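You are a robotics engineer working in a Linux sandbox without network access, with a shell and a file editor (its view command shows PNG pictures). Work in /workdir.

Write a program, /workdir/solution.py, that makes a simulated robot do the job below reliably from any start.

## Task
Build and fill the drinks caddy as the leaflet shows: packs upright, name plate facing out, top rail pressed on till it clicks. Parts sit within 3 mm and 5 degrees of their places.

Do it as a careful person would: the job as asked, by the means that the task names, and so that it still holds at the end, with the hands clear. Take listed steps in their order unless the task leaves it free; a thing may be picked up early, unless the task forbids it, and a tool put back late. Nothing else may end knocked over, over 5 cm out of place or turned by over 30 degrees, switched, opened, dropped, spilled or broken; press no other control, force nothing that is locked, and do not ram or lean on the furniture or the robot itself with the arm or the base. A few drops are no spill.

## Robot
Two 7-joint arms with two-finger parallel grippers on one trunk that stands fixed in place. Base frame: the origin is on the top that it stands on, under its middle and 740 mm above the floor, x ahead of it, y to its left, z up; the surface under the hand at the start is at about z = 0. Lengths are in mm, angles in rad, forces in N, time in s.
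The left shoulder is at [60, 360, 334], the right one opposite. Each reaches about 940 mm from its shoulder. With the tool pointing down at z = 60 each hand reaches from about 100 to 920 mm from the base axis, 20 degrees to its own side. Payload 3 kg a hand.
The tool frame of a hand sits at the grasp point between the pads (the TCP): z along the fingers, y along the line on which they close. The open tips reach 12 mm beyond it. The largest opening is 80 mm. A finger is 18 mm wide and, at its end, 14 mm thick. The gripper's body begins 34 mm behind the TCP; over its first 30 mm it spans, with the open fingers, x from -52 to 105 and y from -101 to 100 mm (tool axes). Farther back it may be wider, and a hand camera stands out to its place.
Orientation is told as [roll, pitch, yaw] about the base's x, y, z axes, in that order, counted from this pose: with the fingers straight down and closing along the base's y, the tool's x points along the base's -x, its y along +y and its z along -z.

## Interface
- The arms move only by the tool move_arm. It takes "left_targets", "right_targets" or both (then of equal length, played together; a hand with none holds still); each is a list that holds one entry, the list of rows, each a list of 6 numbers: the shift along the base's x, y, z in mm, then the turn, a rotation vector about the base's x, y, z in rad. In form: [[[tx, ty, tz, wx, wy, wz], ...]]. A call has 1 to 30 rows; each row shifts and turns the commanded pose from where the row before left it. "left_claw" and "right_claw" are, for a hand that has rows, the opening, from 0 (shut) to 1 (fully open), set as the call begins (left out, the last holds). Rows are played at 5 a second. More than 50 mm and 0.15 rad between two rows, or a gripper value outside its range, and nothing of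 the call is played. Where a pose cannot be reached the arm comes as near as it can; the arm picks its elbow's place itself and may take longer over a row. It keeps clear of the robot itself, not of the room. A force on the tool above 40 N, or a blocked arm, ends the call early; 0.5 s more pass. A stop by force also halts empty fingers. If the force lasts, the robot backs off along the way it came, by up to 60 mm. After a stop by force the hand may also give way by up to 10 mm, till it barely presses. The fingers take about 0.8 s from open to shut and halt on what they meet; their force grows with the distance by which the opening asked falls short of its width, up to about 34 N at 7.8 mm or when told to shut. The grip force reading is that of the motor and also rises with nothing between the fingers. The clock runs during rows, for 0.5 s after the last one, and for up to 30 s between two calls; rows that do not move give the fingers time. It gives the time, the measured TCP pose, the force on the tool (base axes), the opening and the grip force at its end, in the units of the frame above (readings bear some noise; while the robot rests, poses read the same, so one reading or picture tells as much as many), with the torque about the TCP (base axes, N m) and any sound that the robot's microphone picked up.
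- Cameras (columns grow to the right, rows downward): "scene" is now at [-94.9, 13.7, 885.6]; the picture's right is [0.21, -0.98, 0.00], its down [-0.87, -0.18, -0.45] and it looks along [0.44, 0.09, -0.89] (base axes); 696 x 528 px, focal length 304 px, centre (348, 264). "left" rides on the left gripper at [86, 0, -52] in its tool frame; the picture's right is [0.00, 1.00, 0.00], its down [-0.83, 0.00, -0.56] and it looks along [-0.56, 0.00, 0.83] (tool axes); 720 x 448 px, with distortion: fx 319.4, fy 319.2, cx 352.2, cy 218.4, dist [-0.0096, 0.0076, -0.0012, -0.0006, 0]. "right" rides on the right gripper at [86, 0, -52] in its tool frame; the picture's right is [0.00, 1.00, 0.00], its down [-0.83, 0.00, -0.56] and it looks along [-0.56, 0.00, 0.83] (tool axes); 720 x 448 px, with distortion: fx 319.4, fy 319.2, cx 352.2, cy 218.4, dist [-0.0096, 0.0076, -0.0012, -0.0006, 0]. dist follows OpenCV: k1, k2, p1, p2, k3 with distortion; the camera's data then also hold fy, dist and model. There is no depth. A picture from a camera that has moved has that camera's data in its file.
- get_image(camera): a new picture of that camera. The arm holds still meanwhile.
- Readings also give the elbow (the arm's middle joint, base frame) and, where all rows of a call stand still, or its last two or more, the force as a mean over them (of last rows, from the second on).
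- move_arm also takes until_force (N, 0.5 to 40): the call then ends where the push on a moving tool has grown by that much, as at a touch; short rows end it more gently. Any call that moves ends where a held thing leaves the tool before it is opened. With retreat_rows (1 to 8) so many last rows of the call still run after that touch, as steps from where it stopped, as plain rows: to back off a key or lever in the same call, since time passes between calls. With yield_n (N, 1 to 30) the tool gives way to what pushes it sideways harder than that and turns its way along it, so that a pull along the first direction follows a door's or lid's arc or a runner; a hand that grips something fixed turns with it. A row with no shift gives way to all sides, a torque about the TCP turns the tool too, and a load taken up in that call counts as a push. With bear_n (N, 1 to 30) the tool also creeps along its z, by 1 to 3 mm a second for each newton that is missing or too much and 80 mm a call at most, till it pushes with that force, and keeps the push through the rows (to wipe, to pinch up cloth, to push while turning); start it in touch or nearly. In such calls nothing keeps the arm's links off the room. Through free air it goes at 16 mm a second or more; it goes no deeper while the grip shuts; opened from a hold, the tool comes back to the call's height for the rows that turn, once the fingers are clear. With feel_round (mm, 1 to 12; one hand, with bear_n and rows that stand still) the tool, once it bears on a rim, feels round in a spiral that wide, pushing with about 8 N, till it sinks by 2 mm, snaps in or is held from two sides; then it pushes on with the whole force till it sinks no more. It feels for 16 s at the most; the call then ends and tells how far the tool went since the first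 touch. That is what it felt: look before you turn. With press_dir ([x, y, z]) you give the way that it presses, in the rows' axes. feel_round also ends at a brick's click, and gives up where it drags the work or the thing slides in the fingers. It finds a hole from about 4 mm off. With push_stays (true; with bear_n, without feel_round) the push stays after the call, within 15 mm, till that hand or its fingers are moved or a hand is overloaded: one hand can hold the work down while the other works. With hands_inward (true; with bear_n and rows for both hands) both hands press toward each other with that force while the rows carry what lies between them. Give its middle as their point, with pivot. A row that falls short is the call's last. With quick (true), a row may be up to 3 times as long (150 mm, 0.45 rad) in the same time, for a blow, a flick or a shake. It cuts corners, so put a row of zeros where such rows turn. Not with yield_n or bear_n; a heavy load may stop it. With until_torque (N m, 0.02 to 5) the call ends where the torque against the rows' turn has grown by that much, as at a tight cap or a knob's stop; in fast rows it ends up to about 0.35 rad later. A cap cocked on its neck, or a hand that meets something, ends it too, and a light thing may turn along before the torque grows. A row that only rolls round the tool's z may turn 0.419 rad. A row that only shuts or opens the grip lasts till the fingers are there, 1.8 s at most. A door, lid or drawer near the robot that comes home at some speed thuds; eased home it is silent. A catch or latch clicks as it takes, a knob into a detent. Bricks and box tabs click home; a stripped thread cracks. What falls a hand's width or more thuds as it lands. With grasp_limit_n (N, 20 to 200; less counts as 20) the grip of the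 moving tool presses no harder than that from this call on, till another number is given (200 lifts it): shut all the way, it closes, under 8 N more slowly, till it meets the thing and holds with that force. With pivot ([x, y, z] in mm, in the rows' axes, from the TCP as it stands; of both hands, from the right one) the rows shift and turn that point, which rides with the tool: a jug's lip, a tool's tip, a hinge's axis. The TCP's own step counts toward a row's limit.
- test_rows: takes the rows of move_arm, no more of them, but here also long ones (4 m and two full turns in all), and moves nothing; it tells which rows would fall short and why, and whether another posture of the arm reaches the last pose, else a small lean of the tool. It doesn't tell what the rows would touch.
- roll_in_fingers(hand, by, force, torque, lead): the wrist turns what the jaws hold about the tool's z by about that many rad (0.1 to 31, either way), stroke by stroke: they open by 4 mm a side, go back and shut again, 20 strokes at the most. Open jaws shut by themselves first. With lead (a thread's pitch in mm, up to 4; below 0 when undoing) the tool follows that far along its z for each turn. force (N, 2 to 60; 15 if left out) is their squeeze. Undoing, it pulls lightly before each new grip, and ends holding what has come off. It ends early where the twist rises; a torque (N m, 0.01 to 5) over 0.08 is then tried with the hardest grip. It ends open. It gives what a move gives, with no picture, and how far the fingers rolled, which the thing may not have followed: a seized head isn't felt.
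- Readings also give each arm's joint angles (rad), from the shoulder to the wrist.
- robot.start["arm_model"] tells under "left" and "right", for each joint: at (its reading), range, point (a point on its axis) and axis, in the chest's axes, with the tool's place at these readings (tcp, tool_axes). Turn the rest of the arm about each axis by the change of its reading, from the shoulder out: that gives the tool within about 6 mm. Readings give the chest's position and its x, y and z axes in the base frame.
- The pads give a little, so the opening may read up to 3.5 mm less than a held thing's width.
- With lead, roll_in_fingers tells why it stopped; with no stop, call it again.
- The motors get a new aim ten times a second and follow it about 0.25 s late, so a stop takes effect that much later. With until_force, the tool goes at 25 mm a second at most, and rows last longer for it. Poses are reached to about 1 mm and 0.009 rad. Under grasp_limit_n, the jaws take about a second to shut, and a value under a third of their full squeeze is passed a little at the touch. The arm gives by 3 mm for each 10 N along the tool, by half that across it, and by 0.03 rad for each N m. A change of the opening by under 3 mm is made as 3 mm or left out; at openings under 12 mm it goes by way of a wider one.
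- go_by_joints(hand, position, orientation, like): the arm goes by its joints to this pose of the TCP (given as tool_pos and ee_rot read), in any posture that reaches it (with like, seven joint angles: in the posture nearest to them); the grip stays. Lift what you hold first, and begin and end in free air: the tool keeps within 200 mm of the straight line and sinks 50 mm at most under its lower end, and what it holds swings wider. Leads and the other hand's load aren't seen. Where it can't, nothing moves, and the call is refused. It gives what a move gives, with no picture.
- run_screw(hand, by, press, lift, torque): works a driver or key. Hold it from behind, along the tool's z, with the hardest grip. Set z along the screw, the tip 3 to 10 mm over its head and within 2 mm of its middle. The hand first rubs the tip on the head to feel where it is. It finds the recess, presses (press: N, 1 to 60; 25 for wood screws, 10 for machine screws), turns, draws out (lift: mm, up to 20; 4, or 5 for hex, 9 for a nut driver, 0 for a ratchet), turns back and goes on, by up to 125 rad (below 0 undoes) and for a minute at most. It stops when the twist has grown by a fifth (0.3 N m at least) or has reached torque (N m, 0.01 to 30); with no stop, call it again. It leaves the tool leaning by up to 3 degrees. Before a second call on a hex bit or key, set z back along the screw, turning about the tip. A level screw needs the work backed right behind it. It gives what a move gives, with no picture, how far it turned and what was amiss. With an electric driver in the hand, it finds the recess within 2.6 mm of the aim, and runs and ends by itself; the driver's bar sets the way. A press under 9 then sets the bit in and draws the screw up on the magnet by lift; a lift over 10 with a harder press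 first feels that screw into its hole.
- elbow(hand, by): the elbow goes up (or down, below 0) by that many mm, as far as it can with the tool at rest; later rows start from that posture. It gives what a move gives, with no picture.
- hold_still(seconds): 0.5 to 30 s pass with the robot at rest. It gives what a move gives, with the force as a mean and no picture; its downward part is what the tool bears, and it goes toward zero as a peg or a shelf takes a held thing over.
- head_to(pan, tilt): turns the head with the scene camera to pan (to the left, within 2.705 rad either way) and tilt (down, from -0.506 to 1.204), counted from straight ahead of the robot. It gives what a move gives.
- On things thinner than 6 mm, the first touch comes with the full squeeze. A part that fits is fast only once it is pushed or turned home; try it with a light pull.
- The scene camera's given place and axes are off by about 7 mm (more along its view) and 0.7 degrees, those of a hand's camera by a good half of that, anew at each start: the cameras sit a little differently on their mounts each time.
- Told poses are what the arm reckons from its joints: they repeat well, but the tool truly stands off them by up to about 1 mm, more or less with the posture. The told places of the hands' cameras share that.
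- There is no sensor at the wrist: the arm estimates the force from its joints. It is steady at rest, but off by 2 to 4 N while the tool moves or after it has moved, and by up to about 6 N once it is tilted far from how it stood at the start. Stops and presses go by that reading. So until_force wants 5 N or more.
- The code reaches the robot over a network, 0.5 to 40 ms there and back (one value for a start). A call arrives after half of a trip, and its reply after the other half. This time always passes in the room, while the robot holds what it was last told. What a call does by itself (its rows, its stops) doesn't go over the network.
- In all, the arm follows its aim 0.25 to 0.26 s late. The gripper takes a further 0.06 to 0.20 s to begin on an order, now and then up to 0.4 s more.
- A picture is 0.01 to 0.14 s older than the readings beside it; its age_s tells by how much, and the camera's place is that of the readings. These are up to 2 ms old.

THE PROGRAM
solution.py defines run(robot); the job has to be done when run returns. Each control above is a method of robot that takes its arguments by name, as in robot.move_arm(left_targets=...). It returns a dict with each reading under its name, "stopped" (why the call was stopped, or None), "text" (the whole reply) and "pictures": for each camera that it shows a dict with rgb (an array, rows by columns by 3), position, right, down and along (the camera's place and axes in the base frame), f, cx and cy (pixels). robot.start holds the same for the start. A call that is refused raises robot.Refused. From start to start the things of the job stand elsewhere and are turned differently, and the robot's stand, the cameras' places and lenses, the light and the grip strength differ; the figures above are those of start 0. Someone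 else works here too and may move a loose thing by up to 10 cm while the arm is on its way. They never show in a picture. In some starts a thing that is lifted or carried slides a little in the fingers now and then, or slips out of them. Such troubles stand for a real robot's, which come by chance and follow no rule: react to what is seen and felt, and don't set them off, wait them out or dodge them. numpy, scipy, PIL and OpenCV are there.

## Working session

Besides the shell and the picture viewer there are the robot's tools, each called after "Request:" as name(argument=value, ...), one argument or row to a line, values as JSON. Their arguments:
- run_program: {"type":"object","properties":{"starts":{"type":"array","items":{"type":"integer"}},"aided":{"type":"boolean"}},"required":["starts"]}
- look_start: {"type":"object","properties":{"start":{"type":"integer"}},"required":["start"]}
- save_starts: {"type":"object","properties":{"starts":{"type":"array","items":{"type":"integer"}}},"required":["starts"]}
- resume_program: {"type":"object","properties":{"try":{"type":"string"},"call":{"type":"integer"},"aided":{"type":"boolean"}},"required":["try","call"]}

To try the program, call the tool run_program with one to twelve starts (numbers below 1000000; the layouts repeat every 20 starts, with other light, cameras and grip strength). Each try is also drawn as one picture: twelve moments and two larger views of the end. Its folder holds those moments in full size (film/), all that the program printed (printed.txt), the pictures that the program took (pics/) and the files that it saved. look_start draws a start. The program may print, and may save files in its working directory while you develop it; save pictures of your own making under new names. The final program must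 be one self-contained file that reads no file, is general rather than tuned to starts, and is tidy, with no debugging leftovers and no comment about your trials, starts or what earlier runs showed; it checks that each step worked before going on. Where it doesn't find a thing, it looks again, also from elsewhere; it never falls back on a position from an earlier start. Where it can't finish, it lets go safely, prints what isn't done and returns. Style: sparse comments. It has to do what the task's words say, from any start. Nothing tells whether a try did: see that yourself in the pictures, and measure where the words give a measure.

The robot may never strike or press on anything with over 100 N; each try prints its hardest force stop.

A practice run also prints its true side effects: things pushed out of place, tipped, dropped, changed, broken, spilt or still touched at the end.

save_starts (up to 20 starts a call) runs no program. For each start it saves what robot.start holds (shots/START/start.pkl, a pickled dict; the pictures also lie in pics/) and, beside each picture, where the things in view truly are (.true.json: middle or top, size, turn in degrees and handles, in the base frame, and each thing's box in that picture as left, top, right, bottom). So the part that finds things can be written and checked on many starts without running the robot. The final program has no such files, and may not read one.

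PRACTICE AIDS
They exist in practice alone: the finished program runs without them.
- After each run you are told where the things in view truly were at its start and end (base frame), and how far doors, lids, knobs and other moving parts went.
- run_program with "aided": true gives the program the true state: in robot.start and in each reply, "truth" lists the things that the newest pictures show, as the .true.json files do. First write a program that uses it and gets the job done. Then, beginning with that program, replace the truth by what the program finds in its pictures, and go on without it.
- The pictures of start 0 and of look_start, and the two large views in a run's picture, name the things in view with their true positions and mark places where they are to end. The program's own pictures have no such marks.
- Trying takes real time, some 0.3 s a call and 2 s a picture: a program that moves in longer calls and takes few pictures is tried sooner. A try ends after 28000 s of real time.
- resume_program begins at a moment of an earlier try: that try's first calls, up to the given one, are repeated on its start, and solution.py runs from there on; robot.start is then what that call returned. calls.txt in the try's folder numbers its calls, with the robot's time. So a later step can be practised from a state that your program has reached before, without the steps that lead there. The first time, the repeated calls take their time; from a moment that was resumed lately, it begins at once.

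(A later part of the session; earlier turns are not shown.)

```bash
cd /workdir && grep -v "lag \[\|found \|mount\|move_arm\|align" runs/018_start53/log.txt | sed -n '1,75p' | cut -c1-220; cat dev/om.py
```

```text
[45 90s r234] === INSTALL name plate
[47 125s r261] spot name plate pic 22 True sup 0.73 [ 317.5 -193.1   10.1    0.     0.    90. ] moved [ 0.01  0.17 -1.21  0.02 -0.01 -0.08] truth name plate [318.0, -195.0, 27.0] d=[-0.5  1.9  0.1] yaw -90.0 tilt 0
[47 125s r269] TAKE berry right [ 389.2 -245.    10.2    0.1    0.    42.9] grasp [  0.    0.   72.  180.  -11.5 180. ] w 25.3 cost 0.2 goal [ 568. -250.    0.    0.    0.    0.]
[49 135s r276] spot berry pic 23 True sup 0.87 [ 389.6 -245.3    9.9   -0.    -0.    43.3] moved [ 0.41 -0.29 -0.3  -0.02 -0.1   0.4 ] truth berry drink pack [390.0, -247.0, 51.0] d=[-0.4  1.7 -0.1] yaw 43.0 tilt 0
[49 135s r276] close on berry right [ 389.6 -245.3    9.9   -0.    -0.    43.3] grasp [  0.    0.   72.  180.  -11.5 180. ] truth berry drink pack [390.0, -247.0, 51.0] d=[-0.4  1.7 -0.1] yaw 43.0 tilt 0
[52 139s r281] closed True [ -0.1   0.   71.9 180.  -11.6 180. ]
[53 140s r284] taken True
[53 140s r284] SET DOWN berry [ 568. -250.    0.    0.    0.    0.]
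[55 146s r299] grasp berry pic 24 sup 0.88 change in tool [ 0.6  -0.09  0.18 -0.02  0.08 -0.18] at [ 566.8 -250.5   24.3    0.1    0.2    0.4] truth berry drink pack [567.0, -252.0, 66.0] d=[-0.1  1.4 -0.7] yaw 0.0 tilt 
[56 149s r305] let go berry on base [ 229.2 -464.4   -0.2    0.1    0.2   -5.9]
[59 151s r311] spot berry pic 25 True sup 0.86 [ 567.6 -249.9   -0.4   -0.    -0.    -0.3] moved [-0.18  0.11 -0.38 -0.   -0.02 -0.28] truth berry drink pack [568.0, -251.0, 41.0] d=[-0.4  1.1 -0.4] yaw 0.0 tilt 0
[59 151s r312] TAKE name plate right [ 317.5 -193.1   10.1   -0.    -0.   -90. ] grasp [ 16.    0.   27.  180.   21.8  -0. ] w 4.2 cost 2.5 goal [298.7 127.9  10.1  -0.    0.    5.8]
[61 157s r323] spot name plate pic 26 True sup 0.80 [ 317.2 -191.7   10.1   -0.1    0.   -89.8] moved [-0.26  1.4   0.05  0.04  0.03  0.26] truth name plate [318.0, -195.0, 27.0] d=[-0.7  3.3  0.1] yaw -90.0 tilt 0
[61 157s r323] close on name plate right [ 317.2 -191.7   10.1   -0.1    0.   -89.8] grasp [ 16.    0.   27.  180.   21.8  -0. ] truth name plate [318.0, -195.0, 27.0] d=[-0.7  3.3  0.1] yaw -90.0 tilt 0
[64 161s r331] closed True [ 16.4  -0.   27.5 180.   21.7  -0. ]
[65 163s r336] taken True
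[67 171s r360] grasp name plate pic 27 sup 0.86 change in tool [ 1.11 -0.03 -0.21 -0.03 -0.08 -0.08] at [297.1 130.6 120.    0.3   0.1   5.5] truth name plate [301.0, 130.0, 137.0] d=[-3.9  0.6  0. ] yaw 5.0 tilt 0
[67 171s r360] spot base pic 27 True sup 0.80 [292.  187.9   0.    0.    0.    5.8] moved [-0.48 -0.64 -0.05  0.01 -0.01 -0.03] truth caddy base [293.0, 187.0, 9.0] d=[-1.   0.9  0. ] yaw 6.0 tilt 0
[69 176s r370] grasp name plate pic 28 sup 0.79 change in tool [ 0.21 -0.   -0.14 -0.01 -0.04  0.01] at [295.9 130.8  27.3   0.3   0.2   6. ] truth name plate [300.0, 130.0, 44.0] d=[-4.   0.8  0.3] yaw 6.0 tilt 0
[69 176s r371] spot base pic 28 True sup 0.68 [291.7 188.1  -0.7   0.    0.    6. ] moved [-0.26  0.17 -0.67  0.    0.    0.17] truth caddy base [293.0, 187.0, 9.0] d=[-1.3  1.1 -0.7] yaw 6.0 tilt 0
[72 181s r379] crept to [ -2.3 -61.1  24.    0.1   7.1  -0.1]
[78 190s r396] crept to [ -3.1 -60.   23.6   0.    7.    0.1]
[81 195s r405] crept to [ -2.7 -62.   22.9  -0.    6.9   0.1]
[85 201s r417] crept to [ -2.2 -59.5  23.5  -0.1   6.8   0.1]
[88 206s r429] crept to [ -3.  -61.9  23.3  -0.1   7.1  -0.1]
[89 207s r432] PRINT name plate: it stopped 13 mm above its place
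[89 207s r432] INSPECT name plate [  15.    -0.1   27.7 -180.    21.6   -0.1]
[94 224s r488] grasp name plate pic 30 sup 0.86 change in tool [ 0.07 -0.01  0.25 -0.01 -0.    0.01] at [ 556.7 -177.2  172.   -29.7  -29.5 -164.1] truth name plate [566.0, -185.0, 185.0] d=[ 0.   1.7 -0.1] yaw -164.0 ti
[95 232s r498] inspected [  13.5   -0.1   27.1 -180.    22.    -0.1]
[97 239s r515] grasp name plate pic 31 sup 0.85 change in tool [-0.21  0.04  0.12 -0.02  0.02 -0.04] at [296.1 129.9 119.4   0.4  -0.    5.8] truth name plate [299.0, 129.0, 136.0] d=[-2.9  0.7  0.4] yaw 6.0 tilt 0
[97 239s r515] spot base pic 31 True sup 0.80 [291.9 188.1  -0.    0.    0.    5.8] moved [ 0.17  0.02  0.65  0.    0.   -0.19] truth caddy base [293.0, 187.0, 9.0] d=[-1.1  1.1 -0. ] yaw 6.0 tilt 0
[99 244s r525] grasp name plate pic 32 sup 0.83 change in tool [-0.17 -0.01  0.12  0.01 -0.01 -0.01] at [295.6 129.8  26.2   0.4  -0.    5.8] truth name plate [299.0, 129.0, 43.0] d=[-3.4  0.7  0.2] yaw 6.0 tilt 0
[99 244s r525] spot base pic 32 True sup 0.62 [291.6 188.1  -0.6   0.    0.    6. ] moved [-0.3  -0.06 -0.62  0.    0.    0.21] truth caddy base [293.0, 187.0, 9.0] d=[-1.4  1.1 -0.6] yaw 6.0 tilt 0
[101 247s r530] crept to [ -2.3 -61.5  24.   -0.2   6.8   0.2]
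[107 257s r547] crept to [ -2.5 -59.4  24.    0.3   7.1   0.1]
[110 261s r555] crept to [ -2.  -62.2  22.7  -0.5   6.7   0. ]
[116 271s r572] crept to [ -2.9 -58.8  24.    0.3   7.2  -0. ]
[119 275s r582] crept to [ -2.7 -62.6  23.1   0.3   7.2   0.3]
[120 277s r585] PRINT name plate: it stopped 13 mm above its place
[120 277s r585] INSPECT name plate [  14.    -0.    27.1 -180.    22.    -0.1]
[125 294s r633] grasp name plate pic 34 sup 0.79 change in tool [ 1.14 -0.02  0.56 -0.01 -0.19  0.05] at [ 555.7 -177.4  173.   -30.4  -30.2 -163.9] truth name plate [565.0, -185.0, 185.0] d=[0.2 1.4 0.7] yaw -164.0 tilt
[126 301s r644] inspected [  13.2   -0.1   26.7 -180.    22.3   -0.1]
[128 308s r660] grasp name plate pic 35 sup 0.86 change in tool [-0.09  0.02  0.25 -0.02 -0.1  -0.05] at [295.  130.  119.4   0.4   0.1   5.7] truth name plate [297.0, 129.0, 136.0] d=[-2.   0.9  0.4] yaw 6.0 tilt 0
[128 308s r661] spot base pic 35 True sup 0.79 [291.9 187.8   0.1   0.    0.    5.8] moved [ 0.25 -0.25  0.75  0.    0.   -0.21] truth caddy base [293.0, 187.0, 9.0] d=[-1.1  0.8  0.1] yaw 6.0 tilt 0
[130 313s r672] grasp name plate pic 36 sup 0.79 change in tool [-0.25  0.01  0.19  0.01 -0.04 -0.02] at [295.5 130.5  28.3   0.3   0.1   5.7] truth name plate [298.0, 129.0, 45.0] d=[-2.5  1.4  0.3] yaw 6.0 tilt 0
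[130 313s r672] spot base pic 36 True sup 0.66 [291.8 188.2  -0.6   0.    0.    6. ] moved [-0.08  0.33 -0.73  0.    0.    0.19] truth caddy base [293.0, 187.0, 9.0] d=[-1.2  1.2 -0.6] yaw 6.0 tilt 0
[133 318s r681] crept to [ -2.1 -60.3  24.    0.2   6.9   0.1]
[139 328s r699] crept to [ -2.2 -59.8  24.   -0.4   7.   -0.2]
[145 337s r716] crept to [ -1.7 -62.6  22.6   0.1   6.7  -0.1]
[149 343s r726] crept to [ -2.3 -59.6  24.4  -0.1   7.5  -0.1]
[153 349s r739] crept to [ -2.3 -63.   21.7  -0.    6.7  -0.3]
[154 351s r743] PRINT name plate: it stopped 12 mm above its place
[154 351s r743] INSPECT name plate [  13.6   -0.1   27.  -180.    22.1   -0.1]
[159 367s r786] grasp name plate pic 38 sup 0.84 change in tool [ 0.06 -0.    0.45 -0.01 -0.18  0.05] at [ 555.3 -177.2  172.7  -30.1  -29.9 -163.5] truth name plate [564.0, -185.0, 185.0] d=[0.8 1.7 0.5] yaw -164.0 tilt
[160 375s r798] inspected [  13.2   -0.1   26.8 -179.9   22.4   -0.1]
[162 382s r816] grasp name plate pic 39 sup 0.86 change in tool [ 0.02  0.02  0.14 -0.01 -0.03 -0.06] at [296.3 130.6 119.3   0.4   0.3   5.7] truth name plate [299.0, 129.0, 136.0] d=[-2.6  1.5  0.3] yaw 6.0 tilt 0
[162 382s r816] spot base pic 39 True sup 0.80 [291.9 188.   -0.1   0.    0.    5.8] moved [ 0.13 -0.11  0.54  0.    0.   -0.15] truth caddy base [293.0, 187.0, 9.0] d=[-1.1  1.  -0.1] yaw 6.0 tilt 0
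[164 387s r827] grasp name plate pic 40 sup 0.78 change in tool [-0.17  0.03  0.1  -0.04 -0.04  0.11] at [295.7 130.4  28.    0.3   0.3   5.6] truth name plate [298.0, 130.0, 45.0] d=[-2.2  0.4  0. ] yaw 6.0 tilt 0
[164 387s r827] spot base pic 40 True sup 0.63 [291.6 188.   -0.6   0.    0.    6. ] moved [-0.29 -0.   -0.57  0.    0.    0.22] truth caddy base [293.0, 187.0, 9.0] d=[-1.4  1.  -0.6] yaw 6.0 tilt 0
[168 394s r841] crept to [ -1.8 -60.6  23.8   0.1   6.7   0. ]
[170 397s r846] crept to [ -3.  -60.1  24.1   0.1   7.2   0. ]
[172 400s r852] crept to [ -2.7 -61.9  23.5  -0.1   7.1   0.1]
[174 403s r859] crept to [ -2.5 -59.4  23.9  -0.2   6.8   0. ]
[177 408s r867] crept to [ -3.1 -62.7  23.    0.1   7.    0.2]
[178 410s r871] PRINT name plate: it stopped 13 mm above its place
[178 410s r871] INSPECT name plate [  13.4   -0.    27.  -179.9   22.3   -0. ]
[183 426s r918] grasp name plate pic 42 sup 0.87 change in tool [ 0.33 -0.01  0.25  0.01 -0.12 -0.04] at [ 556.  -176.3  171.8  -30.4  -29.9 -163.4] truth name plate [565.0, -184.0, 185.0] d=[ 0.4  1.6 -0.5] yaw -163.0 t
[184 433s r926] inspected [  13.7   -0.    27.  -179.9   22.4   -0.1]
[186 441s r943] grasp name plate pic 43 sup 0.87 change in tool [ 0.1   0.01  0.01 -0.02 -0.03 -0.07] at [295.6 131.2 119.8   0.1   0.2   5.6] truth name plate [298.0, 130.0, 137.0] d=[-2.4  1.2 -0.2] yaw 5.0 tilt 0
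[186 441s r943] spot base pic 43 True sup 0.79 [291.8 188.2  -0.1   0.    0.    5.8] moved [ 0.16  0.12  0.56  0.    0.   -0.24] truth caddy base [293.0, 187.0, 9.0] d=[-1.2  1.2 -0.1] yaw 6.0 tilt 0
[188 446s r956] grasp name plate pic 44 sup 0.79 change in tool [-0.02  0.01 -0.04 -0.03 -0.    0.13] at [295.9 130.7  27.    0.   -0.1   5.6] truth name plate [298.0, 130.0, 44.0] d=[-2.1  0.7  0. ] yaw 6.0 tilt 0
[188 446s r956] spot base pic 44 True sup 0.65 [291.6 188.2  -0.7   0.    0.    6. ] moved [-0.21  0.02 -0.58  0.    0.    0.16] truth caddy base [293.0, 187.0, 9.0] d=[-1.4  1.2 -0.7] yaw 6.0 tilt 0
[194 455s r977] crept to [ -2.9 -61.2  24.3  -0.    7.1   0.4]
[197 460s r988] crept to [ -2.2 -59.9  23.9   0.    6.7   0.2]
[199 463s r995] crept to [ -2.4 -61.9  23.7  -0.    6.9  -0.1]
import sys,glob
from PIL import Image, ImageDraw
import argparse
a=argparse.ArgumentParser(); a.add_argument('dir'); a.add_argument('ids',nargs='*'); a.add_argument('-c',type=int,default=2); a.add_argument('-s',type=float,default=1); a.add_argument('-b',default=None)
a=a.parse_args(); ims=[]
for i in a.ids:
    for f in sorted(glob.glob(f'{a.dir}/o{int(i):03d}_*.jpg')):
        im=Image.open(f)
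        if a.b: im=im.crop(eval(a.b))
        im=im.resize((int(im.width*a.s),int(im.height*a.s)),Image.LANCZOS); ImageDraw.Draw(im).text((3,3),f.split('/')[-1],fill=(255,255,0)); ims.append(im)
w,h=ims[0].size; M=Image.new('RGB',(w*a.c,h*((len(ims)+a.c-1)//a.c)))
for i,im in enumerate(ims): M.paste(im,((i%a.c)*w,(i//a.c)*h))
M.save('v/m.png')
```

```bash
cd /workdir && python3 dev/om.py runs/018_start53 28 -c 2 -s 0.9 && cp v/m.png v/m1.png; python3 dev/om.py runs/018_start49 34 36 38 39 -c 2 -s 0.75; grep -v "lag \[\|found \|mount" runs/018_start49/log.txt | sed -n '/^\[101 248/,/^\[118/p' | cut -c1-230
```

```text
[101 248s r523] spot long side pic 34 True sup 0.81 [222.9 478.4   9.9  -0.    0.   95.6] moved [-0.28  0.94  0.1   0.02 -0.05  0.13] truth long side [224.0, 478.0, 37.0] d=[-1.1  0.5 -0.1] yaw -85.0 tilt 0
[101 248s r523] close on long side left [222.9 478.4   9.9  -0.    0.   95.6] grasp [  0.    0.   46.  180.  -45.8 180. ] truth long side [224.0, 478.0, 37.0] d=[-1.1  0.5 -0.1] yaw -85.0 tilt 0
[102 250s r526]     move_arm l 4 {'until_force': 10} p [223.3, 478.3, 69.6] F [-1.2, -0.6, 2.8] w 18.1 gf 0.1 STOP in row 4 (left hand): touch 
[103 251s r528]     move_arm l 1 {} p [223.2, 478.5, 70.3] F [0.5, 0.2, 0.3] w 18.1 gf 0.0  
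[104 253s r530]     move_arm l 4 {} p [223.1, 478.9, 109.9] F [1.2, 0.0, -1.2] w 18.1 gf 0.0  
[104 253s r530] closed False [ 28.8   0.1  48.7 180.   11.6   0.1]
[104 253s r530] taken False
[104 253s r530] TAKE long side left [222.9 478.4   9.9  -0.    0.   95.6] grasp [ 28.    0.   46.  180.   34.4  -0. ] w 6.0 cost 4.8 goal [321.7 171.6  10.2   0.    0.    1.7]
[105 260s r537]     move_arm l 29 {'left_claw': 0.23} p [219.3, 506.6, 96.4] F [3.0, -1.2, -0.4] w 18.1 gf 0.0  
[106 260s r539] spot long side pic 35 True sup 0.74 [223.7 477.4  10.5   0.   -0.   95.4] moved [ 0.88 -1.07  0.67  0.05  0.05 -0.21] truth long side [224.0, 478.0, 37.0] d=[-0.2 -0.6  0.5] yaw -84.0 tilt 0
[106 260s r539] close on long side left [223.7 477.4  10.5   0.   -0.   95.4] grasp [ 28.    0.   46.  180.   34.4  -0. ] truth long side [224.0, 478.0, 37.0] d=[-0.2 -0.6  0.5] yaw -84.0 tilt 0
[107 262s r541]     move_arm l 4 {'until_force': 10} p [220.6, 505.9, 68.3] F [1.5, 0.0, 2.1] w 18.1 gf 0.0  
[108 263s r543]     move_arm l 3 {'until_force': 10} p [220.6, 504.9, 57.4] F [2.0, -1.3, 0.5] w 18.1 gf 0.1  
[109 264s r544]     move_arm l 1 {'left_claw': 0.0} p [220.6, 504.9, 57.3] F [1.9, -1.4, 0.5] w 5.5 gf 40.9  
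[109 264s r544] closed True [ 27.8   0.   46.5 180.   34.2  -0. ]
[110 265s r547]     move_arm l 5 {} p [221.2, 505.3, 97.1] F [2.4, -0.7, -1.4] w 5.5 gf 41.0  
[110 265s r547] taken True
[111 270s r558]     move_arm l 19 {} p [349.4, 173.0, 186.4] F [-1.2, 1.7, 0.2] w 5.5 gf 40.7  
[112 270s r559] grasp long side pic 36 sup 0.00 change in tool [ 0. -0.  0.  0. -0.  0.] at [321.4 171.5 139.6  -0.1  -0.4   1.8] truth long side [322.0, 172.0, 166.0] d=[-0.7 -0.5  0.6] yaw -178.0 tilt 0
[112 270s r559] PRINT long side: it may have slid in the fingers
[112 270s r559] INSPECT long side [ 27.8  -0.   46.5 180.   34.2  -0. ]
[113 276s r575]     move_arm l 16 {} p [559.1, -189.5, 199.6] F [-1.0, 0.2, 0.0] w 5.5 gf 40.6  
[114 281s r584]     move_arm r 20 {'right_claw': 1.0} p [582.6, -344.1, 237.0] F [-0.9, -0.1, -1.2] w 79.9 gf 0.0  
[116 281s r596] grasp long side pic 38 sup 0.00 change in tool [ 0.  0. -0. -0.  0.  0.] at [ 576.4 -193.   148.3  -16.4  -42.4   41.1] truth long side [558.0, -199.0, 167.0] d=[0.3 0.2 0.4] yaw -139.0 tilt 45
[117 290s r603]     move_arm r 19 {} p [358.7, -648.3, 289.0] F [-0.4, 1.5, -0.6] w 79.9 gf 0.1  
[117 290s r603] inspected [ 26.9   0.   47.2 180.   33.8  -0. ]
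[118 296s r617]     move_arm l 16 {} p [349.1, 172.4, 187.8] F [-0.2, -0.7, 1.3] w 5.5 gf 40.9  
```

View /workdir/v/m1.png

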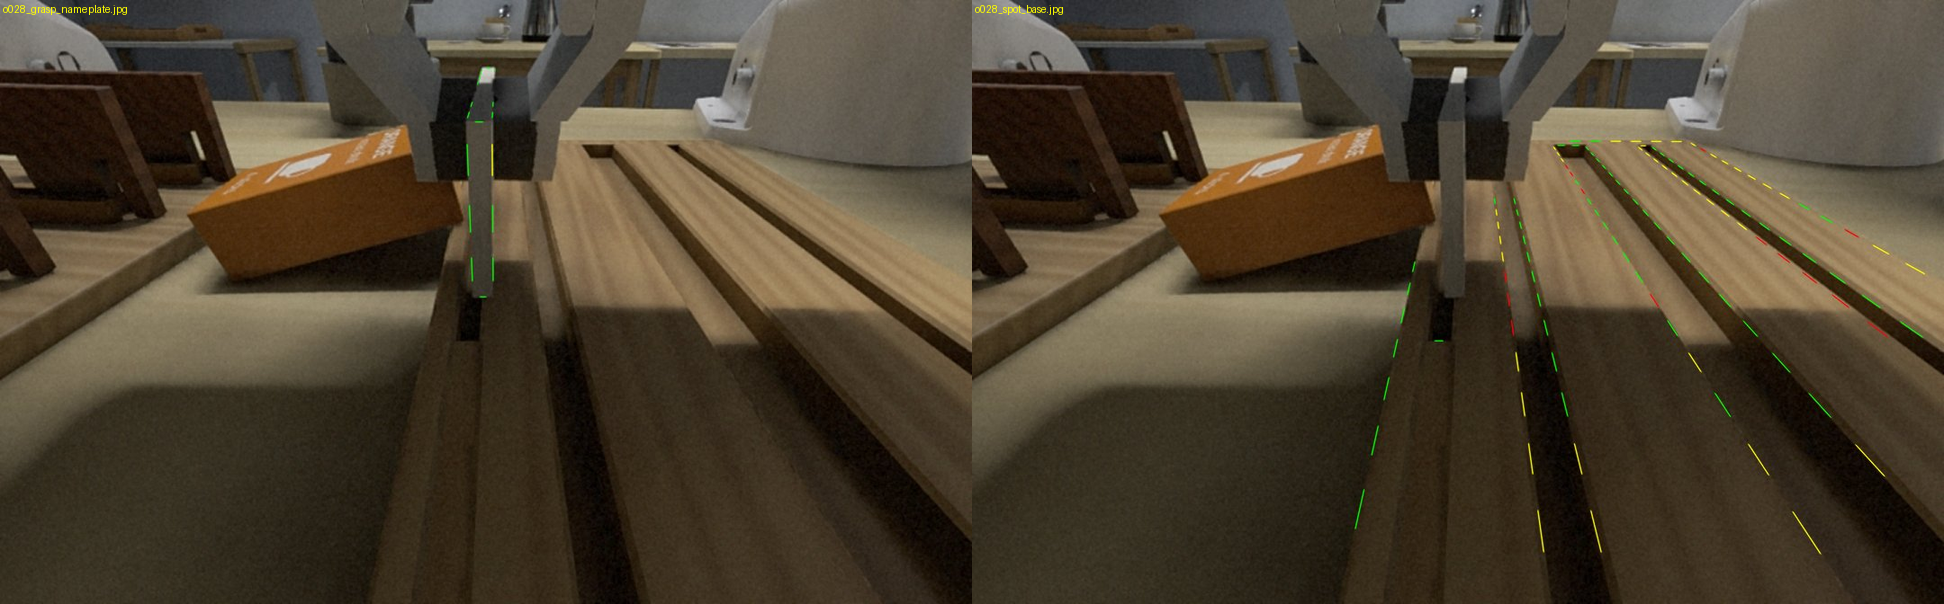

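View /workdir/v/m.png

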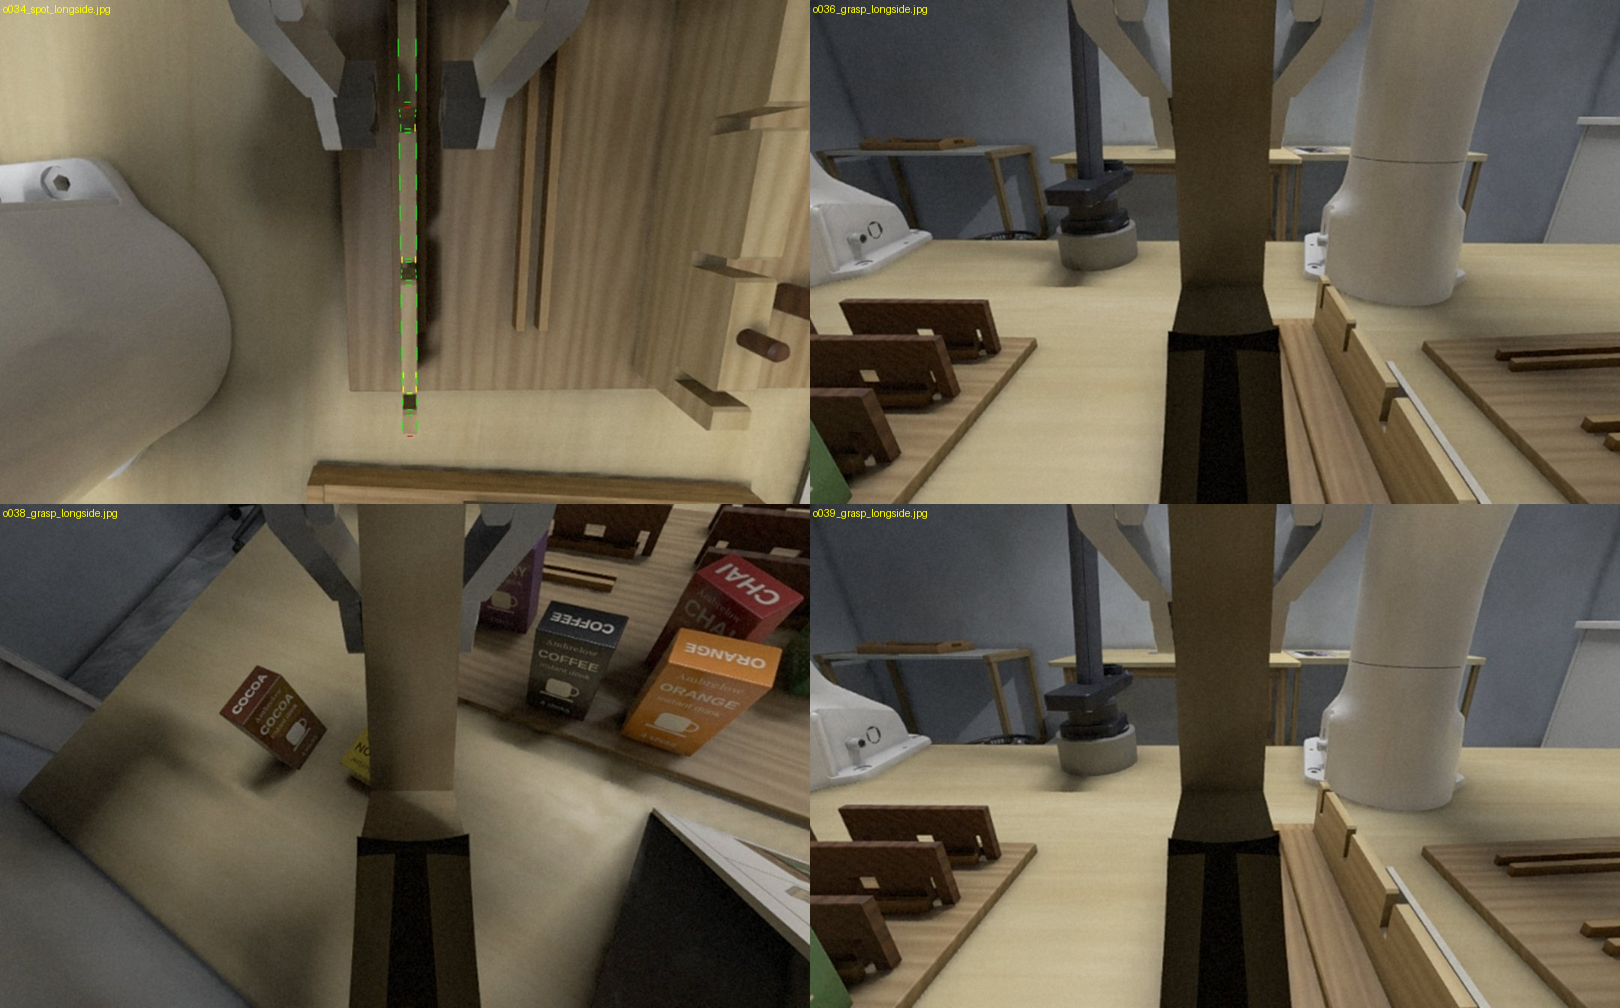

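```bash
cd /workdir && grep "found" runs/018_start53/log.txt | head -22 | cut -c1-120; grep -v "lag \[\|found \|mount\|align" runs/018_start53/log.txt | grep -B1 "crept" | grep -v "^--" | sed -n '1,30p;50,70p' | cut -c1-180; grep -v "lag \[\|mount\|align\|move_arm" runs/018_start53/log.txt | grep "TAKE\|PRINT\|HANDOVER\|SET DOWN\|AGAIN\|again\|TAMP\|ROCK" | cut -c1-200
```

```text
[45 90s r230] found base [292.5 188.6   0.1  -0.    0.    5.8]
[45 90s r230] found long side [230.  497.7   9.3   0.   -0.   85.5]
[45 90s r230] found long side [295.  492.7   9.6  -0.   -0.   85.5]
[45 90s r230] found middle wall [364.7 487.1   9.6   0.   -0.1  85.5]
[45 90s r230] found top rail [434.3 481.5  10.4   0.    0.1  85.5]
[45 90s r230] found leaflet [491.  181.2   5.8 -29.9  -0.1 -90.1]
[45 90s r230] found divider [225.4 -53.8  10.7  -0.   -0.   90.1]
[45 90s r230] found divider [ 225.5 -193.4   10.4    0.    -0.    90. ]
[45 90s r230] found divider [317.3 -53.6  11.   -0.   -0.   90.1]
[45 90s r230] found divider [271.4 -53.7  11.1   0.1  -0.   90.1]
[45 90s r230] found divider [ 271.3 -193.2   10.4    0.    -0.    90.1]
[45 90s r230] found berry [ 389.2 -245.    10.2    0.1    0.    42.9]
[45 90s r230] found coffee [374.2 -65.3  10.2   0.    0.  157.7]
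[45 90s r230] found chai [460.   53.5   0.5  -0.1  -0.2  94.7]
[45 90s r230] found malt [445.1 -15.3  10.7  -0.1  -0.1  89.9]
[45 90s r230] found orange [ 278.7   34.6   14.4   84.    -0.6 -169.1]
[45 90s r230] found cocoa [ 379.2 -139.4   10.1    0.1    0.1  176.3]
[45 90s r230] found lemon [ 445.  -231.     9.9   -0.    -0.    90.3]
[45 90s r230] found mint [406.   11.7  10.6  -0.   -0.2  92.3]
[45 90s r230] found name plate [ 317.5 -193.3   11.3    0.     0.    90. ]
[72 181s r379]     move_arm r 10 {'until_force': 7} p [313.3, 130.4, 49.5] F [0.3, -0.4, 0.9] w 3.5 gf 28.7 STOP in row 5 (right hand): touch 
[72 181s r379] crept to [ -2.3 -61.1  24.    0.1   7.1  -0.1]
[78 190s r396]     move_arm r 10 {'until_force': 7} p [312.3, 131.5, 49.2] F [0.2, -1.3, 0.3] w 3.5 gf 28.8 STOP in row 4 (right hand): touch 
[78 190s r396] crept to [ -3.1 -60.   23.6   0.    7.    0.1]
[81 195s r405]     move_arm r 10 {'until_force': 7} p [312.9, 129.5, 48.5] F [0.8, -0.7, 0.6] w 3.5 gf 28.8 STOP in row 5 (right hand): touch 
[81 195s r405] crept to [ -2.7 -62.   22.9  -0.    6.9   0.1]
[85 201s r417]     move_arm r 10 {'until_force': 7} p [313.1, 132.1, 49.1] F [-0.4, 0.6, 1.7] w 3.5 gf 28.6 STOP in row 5 (right hand): touch 
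[85 201s r417] crept to [ -2.2 -59.5  23.5  -0.1   6.8   0.1]
[88 206s r429]     move_arm r 10 {'until_force': 7} p [312.7, 129.6, 48.8] F [-0.9, -0.5, 0.6] w 3.5 gf 28.8 STOP in row 5 (right hand): touch 
[88 206s r429] crept to [ -3.  -61.9  23.3  -0.1   7.1  -0.1]
[101 247s r530]     move_arm r 10 {'until_force': 7} p [312.1, 130.1, 49.2] F [0.3, -0.4, 0.9] w 3.5 gf 29.2 STOP in row 5 (right hand): touch 
[101 247s r530] crept to [ -2.3 -61.5  24.   -0.2   6.8   0.2]
[107 257s r547]     move_arm r 10 {'until_force': 7} p [311.8, 131.9, 49.2] F [0.4, 0.1, 1.0] w 3.5 gf 28.5 STOP in row 5 (right hand): touch 
[107 257s r547] crept to [ -2.5 -59.4  24.    0.3   7.1   0.1]
[110 261s r555]     move_arm r 10 {'until_force': 7} p [312.4, 129.4, 48.0] F [0.5, -1.8, 0.8] w 3.5 gf 28.5 STOP in row 6 (right hand): touch 
[110 261s r555] crept to [ -2.  -62.2  22.7  -0.5   6.7   0. ]
[116 271s r572]     move_arm r 10 {'until_force': 7} p [311.4, 132.4, 49.2] F [0.4, 0.2, 0.8] w 3.5 gf 28.8 STOP in row 5 (right hand): touch 
[116 271s r572] crept to [ -2.9 -58.8  24.    0.3   7.2  -0. ]
[119 275s r582]     move_arm r 10 {'until_force': 7} p [312.0, 128.7, 48.3] F [0.5, -0.5, 0.7] w 3.5 gf 29.3 STOP in row 5 (right hand): touch 
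[119 275s r582] crept to [ -2.7 -62.6  23.1   0.3   7.2   0.3]
[133 318s r681]     move_arm r 10 {'until_force': 7} p [312.0, 131.1, 49.2] F [1.0, 0.3, 3.0] w 3.5 gf 29.0 STOP in row 6 (right hand): touch 
[133 318s r681] crept to [ -2.1 -60.3  24.    0.2   6.9   0.1]
[139 328s r699]     move_arm r 10 {'until_force': 7} p [311.8, 131.8, 49.2] F [-0.1, -0.4, 0.3] w 3.5 gf 28.9 STOP in row 5 (right hand): touch 
[139 328s r699] crept to [ -2.2 -59.8  24.   -0.4   7.   -0.2]
[145 337s r716]     move_arm r 10 {'until_force': 7} p [312.6, 128.8, 47.8] F [1.8, -0.3, 0.3] w 3.5 gf 29.1 STOP in row 6 (right hand): touch 
[145 337s r716] crept to [ -1.7 -62.6  22.6   0.1   6.7  -0.1]
[149 343s r726]     move_arm r 10 {'until_force': 7} p [312.0, 131.9, 49.4] F [0.5, -0.2, 1.4] w 3.5 gf 29.1 STOP in row 4 (right hand): touch 
[149 343s r726] crept to [ -2.3 -59.6  24.4  -0.1   7.5  -0.1]
[153 349s r739]     move_arm r 10 {'until_force': 7} p [312.0, 128.4, 46.9] F [2.7, -0.3, -0.6] w 3.5 gf 29.1 STOP in row 6 (right hand): touch 
[153 349s r739] crept to [ -2.3 -63.   21.7  -0.    6.7  -0.3]
[204 470s r1013] crept to [ -2.7 -63.2  22.2   0.    6.7   0.1]
[217 513s r1121]     move_arm r 10 {'until_force': 7} p [311.8, 130.6, 49.1] F [0.0, 0.2, 2.6] w 3.5 gf 29.2 STOP in row 5 (right hand): touch 
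[217 513s r1121] crept to [ -2.  -60.7  24.    0.2   7.2  -0.1]
[220 518s r1130]     move_arm r 10 {'until_force': 7} p [310.7, 131.0, 49.2] F [0.8, -0.3, 1.0] w 3.5 gf 29.0 STOP in row 4 (right hand): touch 
[220 518s r1130] crept to [ -2.9 -60.4  24.1  -0.4   6.9  -0.2]
[225 526s r1144]     move_arm r 10 {'until_force': 7} p [312.2, 129.0, 48.0] F [1.0, -0.7, 1.6] w 3.5 gf 29.0 STOP in row 6 (right hand): touch 
[225 526s r1144] crept to [ -1.7 -62.4  22.9   0.1   7.   -0.2]
[229 532s r1154]     move_arm r 10 {'until_force': 7} p [311.9, 132.2, 49.1] F [1.5, -1.4, 2.2] w 3.5 gf 28.6 STOP in row 6 (right hand): touch 
[229 532s r1154] crept to [ -1.7 -59.3  24.   -0.1   7.    0.1]
[232 538s r1164]     move_arm r 10 {'until_force': 7} p [312.2, 128.0, 41.0] F [0.9, -0.8, 1.8] w 3.5 gf 29.3 STOP in row 10 (right hand): touch 
[232 538s r1164] crept to [ -1.9 -63.4  15.9   0.1   7.2  -0. ]
[233 541s r1170]     move_arm r 14 {'until_force': 14} p [312.4, 128.4, 37.8] F [-3.6, -3.0, 2.1] w 3.5 gf 28.8 STOP in row 14 (right hand): touch 
[233 541s r1170] crept to [  1.6 -63.2  11.   -0.2   0.3   0.1]
[258 596s r1248]     move_arm l 10 {'until_force': 7} p [318.4, 231.6, 59.2] F [2.3, -0.4, -0.4] w 5.6 gf 29.0 STOP in row 10 (left hand): touch 
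[258 596s r1248] crept to [-2.2 41.2 14.3  0.   2.  -0.1]
[259 598s r1253]     move_arm l 11 {'until_force': 14} p [319.7, 232.0, 55.8] F [-1.9, -2.8, 0.9] w 5.6 gf 29.1 STOP in row 10 (left hand): touch 
[259 598s r1253] crept to [ 0.6 41.5 10.   0.1  0.2 -0.1]
[277 635s r1311]     move_arm l 10 {'until_force': 7} p [300.5, 146.8, 64.0] F [0.7, -1.1, 0.9] w 5.8 gf 28.8 STOP in row 10 (left hand): touch 
[277 635s r1311] crept to [  3.2 -41.4  13.9  -0.2  -2.6  -0.3]
[278 638s r1318]     move_arm l 12 {'until_force': 14} p [298.8, 146.1, 60.0] F [4.3, 0.5, 0.1] w 5.8 gf 29.6 STOP in row 12 (left hand): touch 
[278 638s r1318] crept to [ -0.6 -41.8   9.9  -0.1  -0.4  -0.2]
[47 125s r269] TAKE berry right [ 389.2 -245.    10.2    0.1    0.    42.9] grasp [  0.    0.   72.  180.  -11.5 180. ] w 25.3 cost 0.2 goal [ 568. -250.    0.    0.    0.    0.]
[53 140s r284] SET DOWN berry [ 568. -250.    0.    0.    0.    0.]
[59 151s r312] TAKE name plate right [ 317.5 -193.1   10.1   -0.    -0.   -90. ] grasp [ 16.    0.   27.  180.   21.8  -0. ] w 4.2 cost 2.5 goal [298.7 127.9  10.1  -0.    0.    5.8]
[89 207s r432] PRINT name plate: it stopped 13 mm above its place
[120 277s r585] PRINT name plate: it stopped 13 mm above its place
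[154 351s r743] PRINT name plate: it stopped 12 mm above its place
[178 410s r871] PRINT name plate: it stopped 13 mm above its place
[205 472s r1017] PRINT name plate: it stopped 12 mm above its place
[237 546s r1180] TAKE long side left [230.  497.7   9.3   0.   -0.   85.5] grasp [  0.    0.   46.  180.   34.4  -0. ] w 6.0 cost 2.5 goal [287.7 229.5   9.4   0.    0.    5.9]
[243 562s r1196] TAKE long side left [230.4 497.    9.8   0.   -0.   85.3] grasp [ 28.    0.   46.  180.  -21.8 180. ] w 6.0 cost 4.2 goal [287.7 229.5   9.4   0.    0.    5.9]
[263 604s r1263] TAKE long side left [295.  492.7   9.6  -0.   -0.   85.5] grasp [  0.    0.   49.  180.  -11.5 180. ] w 6.0 cost 1.5 goal [298.8 147.3  10.    0.    0.    5.7]
[282 643s r1326] TAKE middle wall left [364.7 487.1   9.6   0.   -0.1  85.5] grasp [  0.    0.   44.  180.  -11.5 180. ] w 16.0 cost 1.8 goal [294.8 187.8   9.8   0.    0.    5.8]
[300 678s r1421] TAKE divider left [271.4 -53.7  11.1   0.1  -0.   90.1] grasp [ 23.    0.   41.5 180.  -21.8 180. ] w 6.0 cost 3.9 goal [182.5 176.6  18.    0.    0.  -84.3]
[318 743s r1510] TAKE divider left [225.4 -53.8  10.7  -0.   -0.   90.1] grasp [ 23.    0.   41.5 180.  -11.5  -0. ] w 6.0 cost 1.9 goal [293.5 187.5  17.7   0.    0.   95.8]
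[330 784s r1561] ROCKED to [ 0.3  0.5 36.9 -0.2  0.2 90.2]
[335 791s r1589] TAKE divider right [ 225.5 -193.4   10.4    0.    -0.    90. ] grasp [ 23.    0.   41.5 180.  -21.8 180. ] w 6.0 cost 3.6 goal [349.6 193.   17.8   0.    0.  -84.2]
[348 841s r1652] ROCKED to [ 57.6  -0.5  40.6   0.2  -0.1 -90.1]
[354 853s r1677] ROCKED to [ 57.6   1.3  41.   -0.    0.3 -90. ]
[363 871s r1707] ROCKED to [ 57.5  -3.   39.   -0.3  -0.  -90.2]
[368 879s r1731] TAKE divider right [ 271.3 -193.2   10.4    0.    -0.    90.1] grasp [-23.    0.   41.5 180.  -21.8 180. ] w 6.0 cost 1.8 goal [403.6 199.8  17.7   0.    0.   95.8]
[380 917s r1778] ROCKED to [112.1   0.2  37.9   0.3  -0.2  90. ]
[385 924s r1795] TAKE coffee right [374.2 -65.3  10.2   0.    0.  157.7] grasp [  0.   0.  72. 180.   0. 180.] w 25.3 cost 0.2 goal [ 615. -150.    0.    0.    0.  135.]
[391 941s r1818] SET DOWN coffee [ 615. -150.    0.    0.    0.    0.]
[398 957s r1857] TAKE divider left [317.3 -53.6  11.   -0.   -0.   90.1] grasp [-23.    0.   41.5 180.  -11.5  -0. ] w 6.0 cost 2.6 goal [237.  183.7  18.1   0.    0.   95.8]
[414 990s r1915] TAKE berry left [ 567.6 -249.9   -0.4   -0.    -0.    -0.3] grasp [  0.    0.   77.  180.  -34.4  -0. ] w 25.3 cost 2.2 goal [ 208.4  201.8   17.8    0.     0.  -174.2]
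[431 1026s r1988] TAKE coffee left [ 613.9 -150.7   -0.4   -0.    -0.    -0.1] grasp [  0.    0.   72.  180.  -21.8  -0. ] w 25.3 cost 0.7 goal [ 263.4  207.8   17.9    0.     0.  -174.1]
[448 1070s r2097] TAKE mint left [406.   11.7  10.6  -0.   -0.2  92.3] grasp [  0.   0.  72. 180.   0.  90.] w 45.3 cost 1.0 goal [ 568. -150.    0.    0.    0.   45.]
[454 1091s r2123] SET DOWN mint [ 568. -150.    0.    0.    0. -135.]
[461 1115s r2177] TAKE malt left [445.1 -15.3  10.7  -0.1  -0.1  89.9] grasp [  0.    0.   77.  180.  -11.5  -0. ] w 25.3 cost 0.7 goal [ 375.7  219.4   18.2    0.     0.  -174.2]
[475 1145s r2240] TAKE chai left [460.   53.5   0.5  -0.1  -0.2  94.7] grasp [  0.    0.   72.  180.  -11.5  90. ] w 45.3 cost 1.2 goal [ 568. -250.    0.    0.    0. -135.]
[481 1157s r2255] SET DOWN chai [ 568. -250.    0.    0.    0. -135.]
[488 1174s r2295] TAKE chai left [ 568.7 -251.5   -0.4   -0.     0.1 -135.4] grasp [  0.    0.   72.  180.   11.5 180. ] w 25.3 cost 1.3 goal [ 320.3  213.8   17.5    0.     0.  -174.1]
[502 1202s r2358] TAKE orange right [ 278.7   34.6   14.4   84.    -0.6 -169.1] grasp [  0.   10.6  25.  180.   78.5  90. ] w 45.3 cost 8.1 goal None
[509 1226s r2388] HANDOVER from right orange [  0.   10.9  25.  180.   78.3  90. ]
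[521 1257s r2460] PRINT orange: it may have slid in the fingers
[534 1288s r2537] TAKE cocoa left [ 379.2 -139.4   10.1    0.1    0.1  176.3] grasp [  0.    0.   72.  180.  -11.5  -0. ] w 25.3 cost 0.3 goal [ 268.8  161.9   17.6    0.     0.  -174.1]
[548 1312s r2584] TAKE lemon left [ 445.  -231.     9.9   -0.    -0.    90.3] grasp [  0.    0.   72.  180.  -11.5  -0. ] w 25.3 cost 0.2 goal [ 325.1  167.9   18.     0.     0.  -174.2]
[563 1339s r2638] TAKE mint left [ 569.8 -150.2   -0.6    0.     0.1 -133.9] grasp [  0.    0.   77.  180.  -11.5  -0. ] w 25.3 cost 0.7 goal [ 380.4  173.6   17.9    0.     0.  -174.3]
[577 1367s r2702] TAKE top rail left [434.3 481.5  10.4   0.    0.1  85.5] grasp [  0.    0.   64.9 180.  -11.5 180. ] w 15.2 cost 0.2 goal [294.7 188.4  64.    0.    0.    5.7]
```

```bash
cd /workdir && sed -n '/^\[66 /,/^\[78 /p' runs/018_start53/log.txt | cut -c1-230; sed -n '/^\[230 /,/^\[238 /p' runs/018_start53/log.txt | cut -c1-230; grep mount runs/018_start53/log.txt
```

```text
[66 171s r357]     move_arm r 22 {} p [313.4, 130.8, 148.0] F [0.9, -0.8, -0.6] w 3.5 gf 28.7  
[66 171s r357]       lag [-0.5  -0.15 -0.04  0.1   0.02 -0.26] q [ 0.32  0.51  0.73  2.03 -0.03  0.95 -2.19]
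[67 171s r360] grasp name plate pic 27 sup 0.86 change in tool [ 1.11 -0.03 -0.21 -0.03 -0.08 -0.08] at [297.1 130.6 120.    0.3   0.1   5.5] truth name plate [301.0, 130.0, 137.0] d=[-3.9  0.6  0. ] yaw 5.0 tilt 0
[67 171s r360] spot base pic 27 True sup 0.80 [292.  187.9   0.    0.    0.    5.8] moved [-0.48 -0.64 -0.05  0.01 -0.01 -0.03] truth caddy base [293.0, 187.0, 9.0] d=[-1.   0.9  0. ] yaw 6.0 tilt 0
[68 176s r369]     move_arm r 21 {'until_force': 10} p [312.1, 131.1, 55.2] F [0.7, -0.7, -0.2] w 3.5 gf 28.5  
[68 176s r369]       lag [-0.28  0.53 -0.03  0.12  0.12  0.11] q [ 0.4   0.7   0.64  2.02 -0.15  0.79 -2.17]
[69 176s r370] grasp name plate pic 28 sup 0.79 change in tool [ 0.21 -0.   -0.14 -0.01 -0.04  0.01] at [295.9 130.8  27.3   0.3   0.2   6. ] truth name plate [300.0, 130.0, 44.0] d=[-4.   0.8  0.3] yaw 6.0 tilt 0
[69 176s r371] spot base pic 28 True sup 0.68 [291.7 188.1  -0.7   0.    0.    6. ] moved [-0.26  0.17 -0.67  0.    0.    0.17] truth caddy base [293.0, 187.0, 9.0] d=[-1.3  1.1 -0.7] yaw 6.0 tilt 0
[69 176s r371] align from [ 0.71 -0.62 -2.2  -0.91  6.73  0.01]
[70 178s r374]     move_arm r 5 {} p [312.3, 131.4, 53.0] F [0.9, -0.6, -0.8] w 3.5 gf 29.5  
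[70 178s r374]       lag [-0.57  0.91 -0.07  0.01  0.21  0.04] q [ 0.36  0.77  0.67  1.94 -0.09  0.91 -2.22]
[71 179s r377]     move_arm r 5 {} p [313.1, 130.5, 53.3] F [1.3, 1.2, -0.4] w 3.5 gf 29.2  
[71 179s r377]       lag [-0.47  0.96  0.07  0.01  0.21  0.01] q [ 0.36  0.77  0.67  1.94 -0.09  0.91 -2.22]
[71 179s r377] align to [-0.22 -0.01 -0.23 -0.08 -0.22  0.02]
[72 181s r379]     move_arm r 10 {'until_force': 7} p [313.3, 130.4, 49.5] F [0.3, -0.4, 0.9] w 3.5 gf 28.7 STOP in row 5 (right hand): touch 
[72 181s r379]       lag [0. 0. 0. 0. 0. 0.] q [ 0.36  0.77  0.66  1.94 -0.1   0.9  -2.22]
[72 181s r379] crept to [ -2.3 -61.1  24.    0.1   7.1  -0.1]
[72 181s r379] align from [-0.51  0.89  3.56 -0.09 -0.1   0.08]
[73 182s r384]     move_arm r 5 {} p [312.5, 131.1, 53.1] F [0.1, -0.1, -0.4] w 3.5 gf 28.9  
[73 182s r384]       lag [-0.29 -0.19  0.04  0.09  0.1  -0.08] q [ 0.36  0.77  0.67  1.94 -0.09  0.9  -2.22]
[74 184s r386]     move_arm r 5 {} p [312.3, 131.4, 52.8] F [0.6, 0.3, -0.3] w 3.5 gf 28.8  
[74 184s r386]       lag [-0.84 -0.02 -0.27  0.11 -0.01 -0.05] q [ 0.36  0.77  0.67  1.94 -0.1   0.9  -2.22]
[75 185s r389]     move_arm r 5 {} p [313.2, 131.8, 52.9] F [0.1, -0.3, 0.1] w 3.5 gf 29.1  
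[75 185s r389]       lag [-0.42  0.55 -0.42  0.11 -0.01 -0.02] q [ 0.36  0.77  0.67  1.94 -0.1   0.91 -2.22]
[76 187s r392]     move_arm r 5 {} p [313.0, 130.7, 53.1] F [0.1, 0.4, -0.1] w 3.5 gf 28.5  
[76 187s r392]       lag [-0.2   0.02 -0.37  0.01 -0.02  0.07] q [ 0.35  0.77  0.67  1.94 -0.1   0.91 -2.22]
[77 188s r394]     move_arm r 5 {} p [312.2, 131.6, 53.4] F [0.3, -0.4, -1.0] w 3.5 gf 28.6  
[77 188s r394]       lag [-0.77  0.33 -0.02  0.01 -0.02  0.16] q [ 0.35  0.77  0.67  1.94 -0.1   0.91 -2.21]
[77 188s r394] align to [ 0.59 -0.31 -0.34 -0.    0.02 -0.09]
[78 190s r396]     move_arm r 10 {'until_force': 7} p [312.3, 131.5, 49.2] F [0.2, -1.3, 0.3] w 3.5 gf 28.8 STOP in row 4 (right hand): touch 
[230 533s r1156]     move_arm r 5 {} p [310.8, 128.9, 52.9] F [0.7, 1.6, 0.4] w 3.5 gf 29.2  
[230 533s r1156]       lag [-0.47  0.15  0.3   0.06  0.22 -0.31] q [ 0.13  0.93  0.9   1.94 -0.38  0.96 -2.04]
[231 535s r1159]     move_arm r 5 {} p [311.3, 128.5, 52.5] F [1.3, 0.3, 0.1] w 3.5 gf 28.7  
[231 535s r1159]       lag [-0.54 -0.07  0.1   0.07  0.16 -0.21] q [ 0.13  0.93  0.9   1.94 -0.38  0.96 -2.04]
[231 535s r1159] align to [-0.04  0.25  0.1  -0.07 -0.16 -0.1 ]
[232 538s r1164]     move_arm r 10 {'until_force': 7} p [312.2, 128.0, 41.0] F [0.9, -0.8, 1.8] w 3.5 gf 29.3 STOP in row 10 (right hand): touch 
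[232 538s r1164]       lag [0. 0. 0. 0. 0. 0.] q [ 0.15  0.95  0.88  1.93 -0.39  0.94 -2.04]
[232 538s r1164] crept to [ -1.9 -63.4  15.9   0.1   7.2  -0. ]
[233 541s r1170]     move_arm r 14 {'until_force': 14} p [312.4, 128.4, 37.8] F [-3.6, -3.0, 2.1] w 3.5 gf 28.8 STOP in row 14 (right hand): touch 
[233 541s r1170]       lag [0. 0. 0. 0. 0. 0.] q [ 0.18  0.89  0.85  1.98 -0.46  0.85 -1.97]
[233 541s r1170] crept to [  1.6 -63.2  11.   -0.2   0.3   0.1]
[233 541s r1170] let go name plate on base [  1.6 -63.2  11.   -0.2   0.3   0.1]
[234 542s r1172]     move_arm r 1 {'right_claw': 0.13} p [312.5, 128.3, 37.7] F [0.0, 0.0, 0.6] w 10.6 gf 0.1  
[234 542s r1172]       lag [ 0.1  -0.1  -0.1   0.11  0.01 -0.04] q [ 0.18  0.89  0.85  1.99 -0.47  0.84 -1.97]
[235 544s r1173]     move_arm r 4 {} p [313.8, 129.1, 77.0] F [-0.1, -0.4, -0.2] w 10.6 gf 0.1  
[235 544s r1173]       lag [ 1.4   0.7  -0.8   0.18 -0.15  0.05] q [ 0.13  0.82  0.91  2.   -0.42  0.9  -1.98]
[236 546s r1176]     move_arm r 9 {'right_claw': 1.0} p [335.3, 105.9, 163.3] F [0.8, -0.2, -0.5] w 80.0 gf 0.0  
[236 546s r1176]       lag [ 0.91  0.32 -0.47  0.18 -0.16  0.1 ] q [ 0.2   0.34  0.84  2.24 -0.4   0.7  -1.23]
[237 546s r1178] spot base pic 49 True sup 0.88 [292.  188.7  -0.6   0.    0.    5.9] moved [ 0.43  0.6   0.05  0.    0.   -0.1 ] truth caddy base [293.0, 187.0, 9.0] d=[-1.   1.7 -0.6] yaw 6.0 tilt 0
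[237 546s r1178] sits name plate True pic 49 lost False [0. 0. 0. 0. 0. 0.]
[237 546s r1178] CHECKED name plate True truth name plate [300.0, 127.0, 27.0] d=[-1.8  1.  -0.6] yaw 6.0 tilt 0
[237 546s r1180] === INSTALL long side
[237 546s r1180] TAKE long side left [230.  497.7   9.3   0.   -0.   85.5] grasp [  0.    0.   46.  180.   34.4  -0. ] w 6.0 cost 2.5 goal [287.7 229.5   9.4   0.    0.    5.9]
[238 554s r1186]     move_arm r 23 {} p [361.2, -651.0, 289.6] F [-0.3, -0.2, -0.3] w 80.0 gf 0.0  
[45 90s r230] mount left [-0.15  1.69  1.9  -0.08 -0.16 -0.09]
[45 90s r230] mount right [-2.97 -0.32 -6.41  0.08  0.2   0.04]
```

```bash
cd /workdir && cat dev/rv.py; ls runs/018_start53/pics | head -5; python3 dev/om.py runs/018_start53 26 27 32 -c 3 -s 1.2 -b "(330,0,760,500)"
```

```text
import io
SHAPES={k:v for k,v in list(globals().items()) if isinstance(v,Shape)}
class Unpk(pickle.Unpickler):
    def persistent_load(s,k): return None if k in('robot','view') else SHAPES[k]
    def find_class(s,m,n): return (lambda name: globals()[name]) if n=='eval' else super().find_class(m,n)
class Run:
    def __init__(s,d):
        s.d=d; s.V=Unpk(open(d+'/views.pkl','rb')).load(); s.files=[f for f in sorted(glob.glob(d+'/pics/*_[lr]*.png'),key=lambda f:int(os.path.basename(f).split('_')[0])) if '/000_' not in f]
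    def view(s,k,late=False):
        v=s.V[k]; a=FakeArm.__new__(FakeArm); a.__dict__.update(v)
        if late:
            w=[x for x in s.V.values() if x['side']==v['side']][-1]; a.mount_error=w['mount_error']; a.doubt=0
        V=View(loadpic(s.files[k-1]),a); V.info=v; return V
    def things(s,k): return [(n,SHAPES[sh] if isinstance(sh,str) else sh,T,home,lost) for n,sh,T,home,lost in s.V[k]['things']]
    def truth(s,k,name): return [t for t in s.V[k]['truth'] if name in t['name']]
def P(T): return np.r_[T[:3, 3], np.degrees(Rotation.from_matrix(T[:3, :3]).as_euler('xyz'))].round(1)
000_left.json
000_left.png
000_right.json
000_right.png
000_scene.json
```

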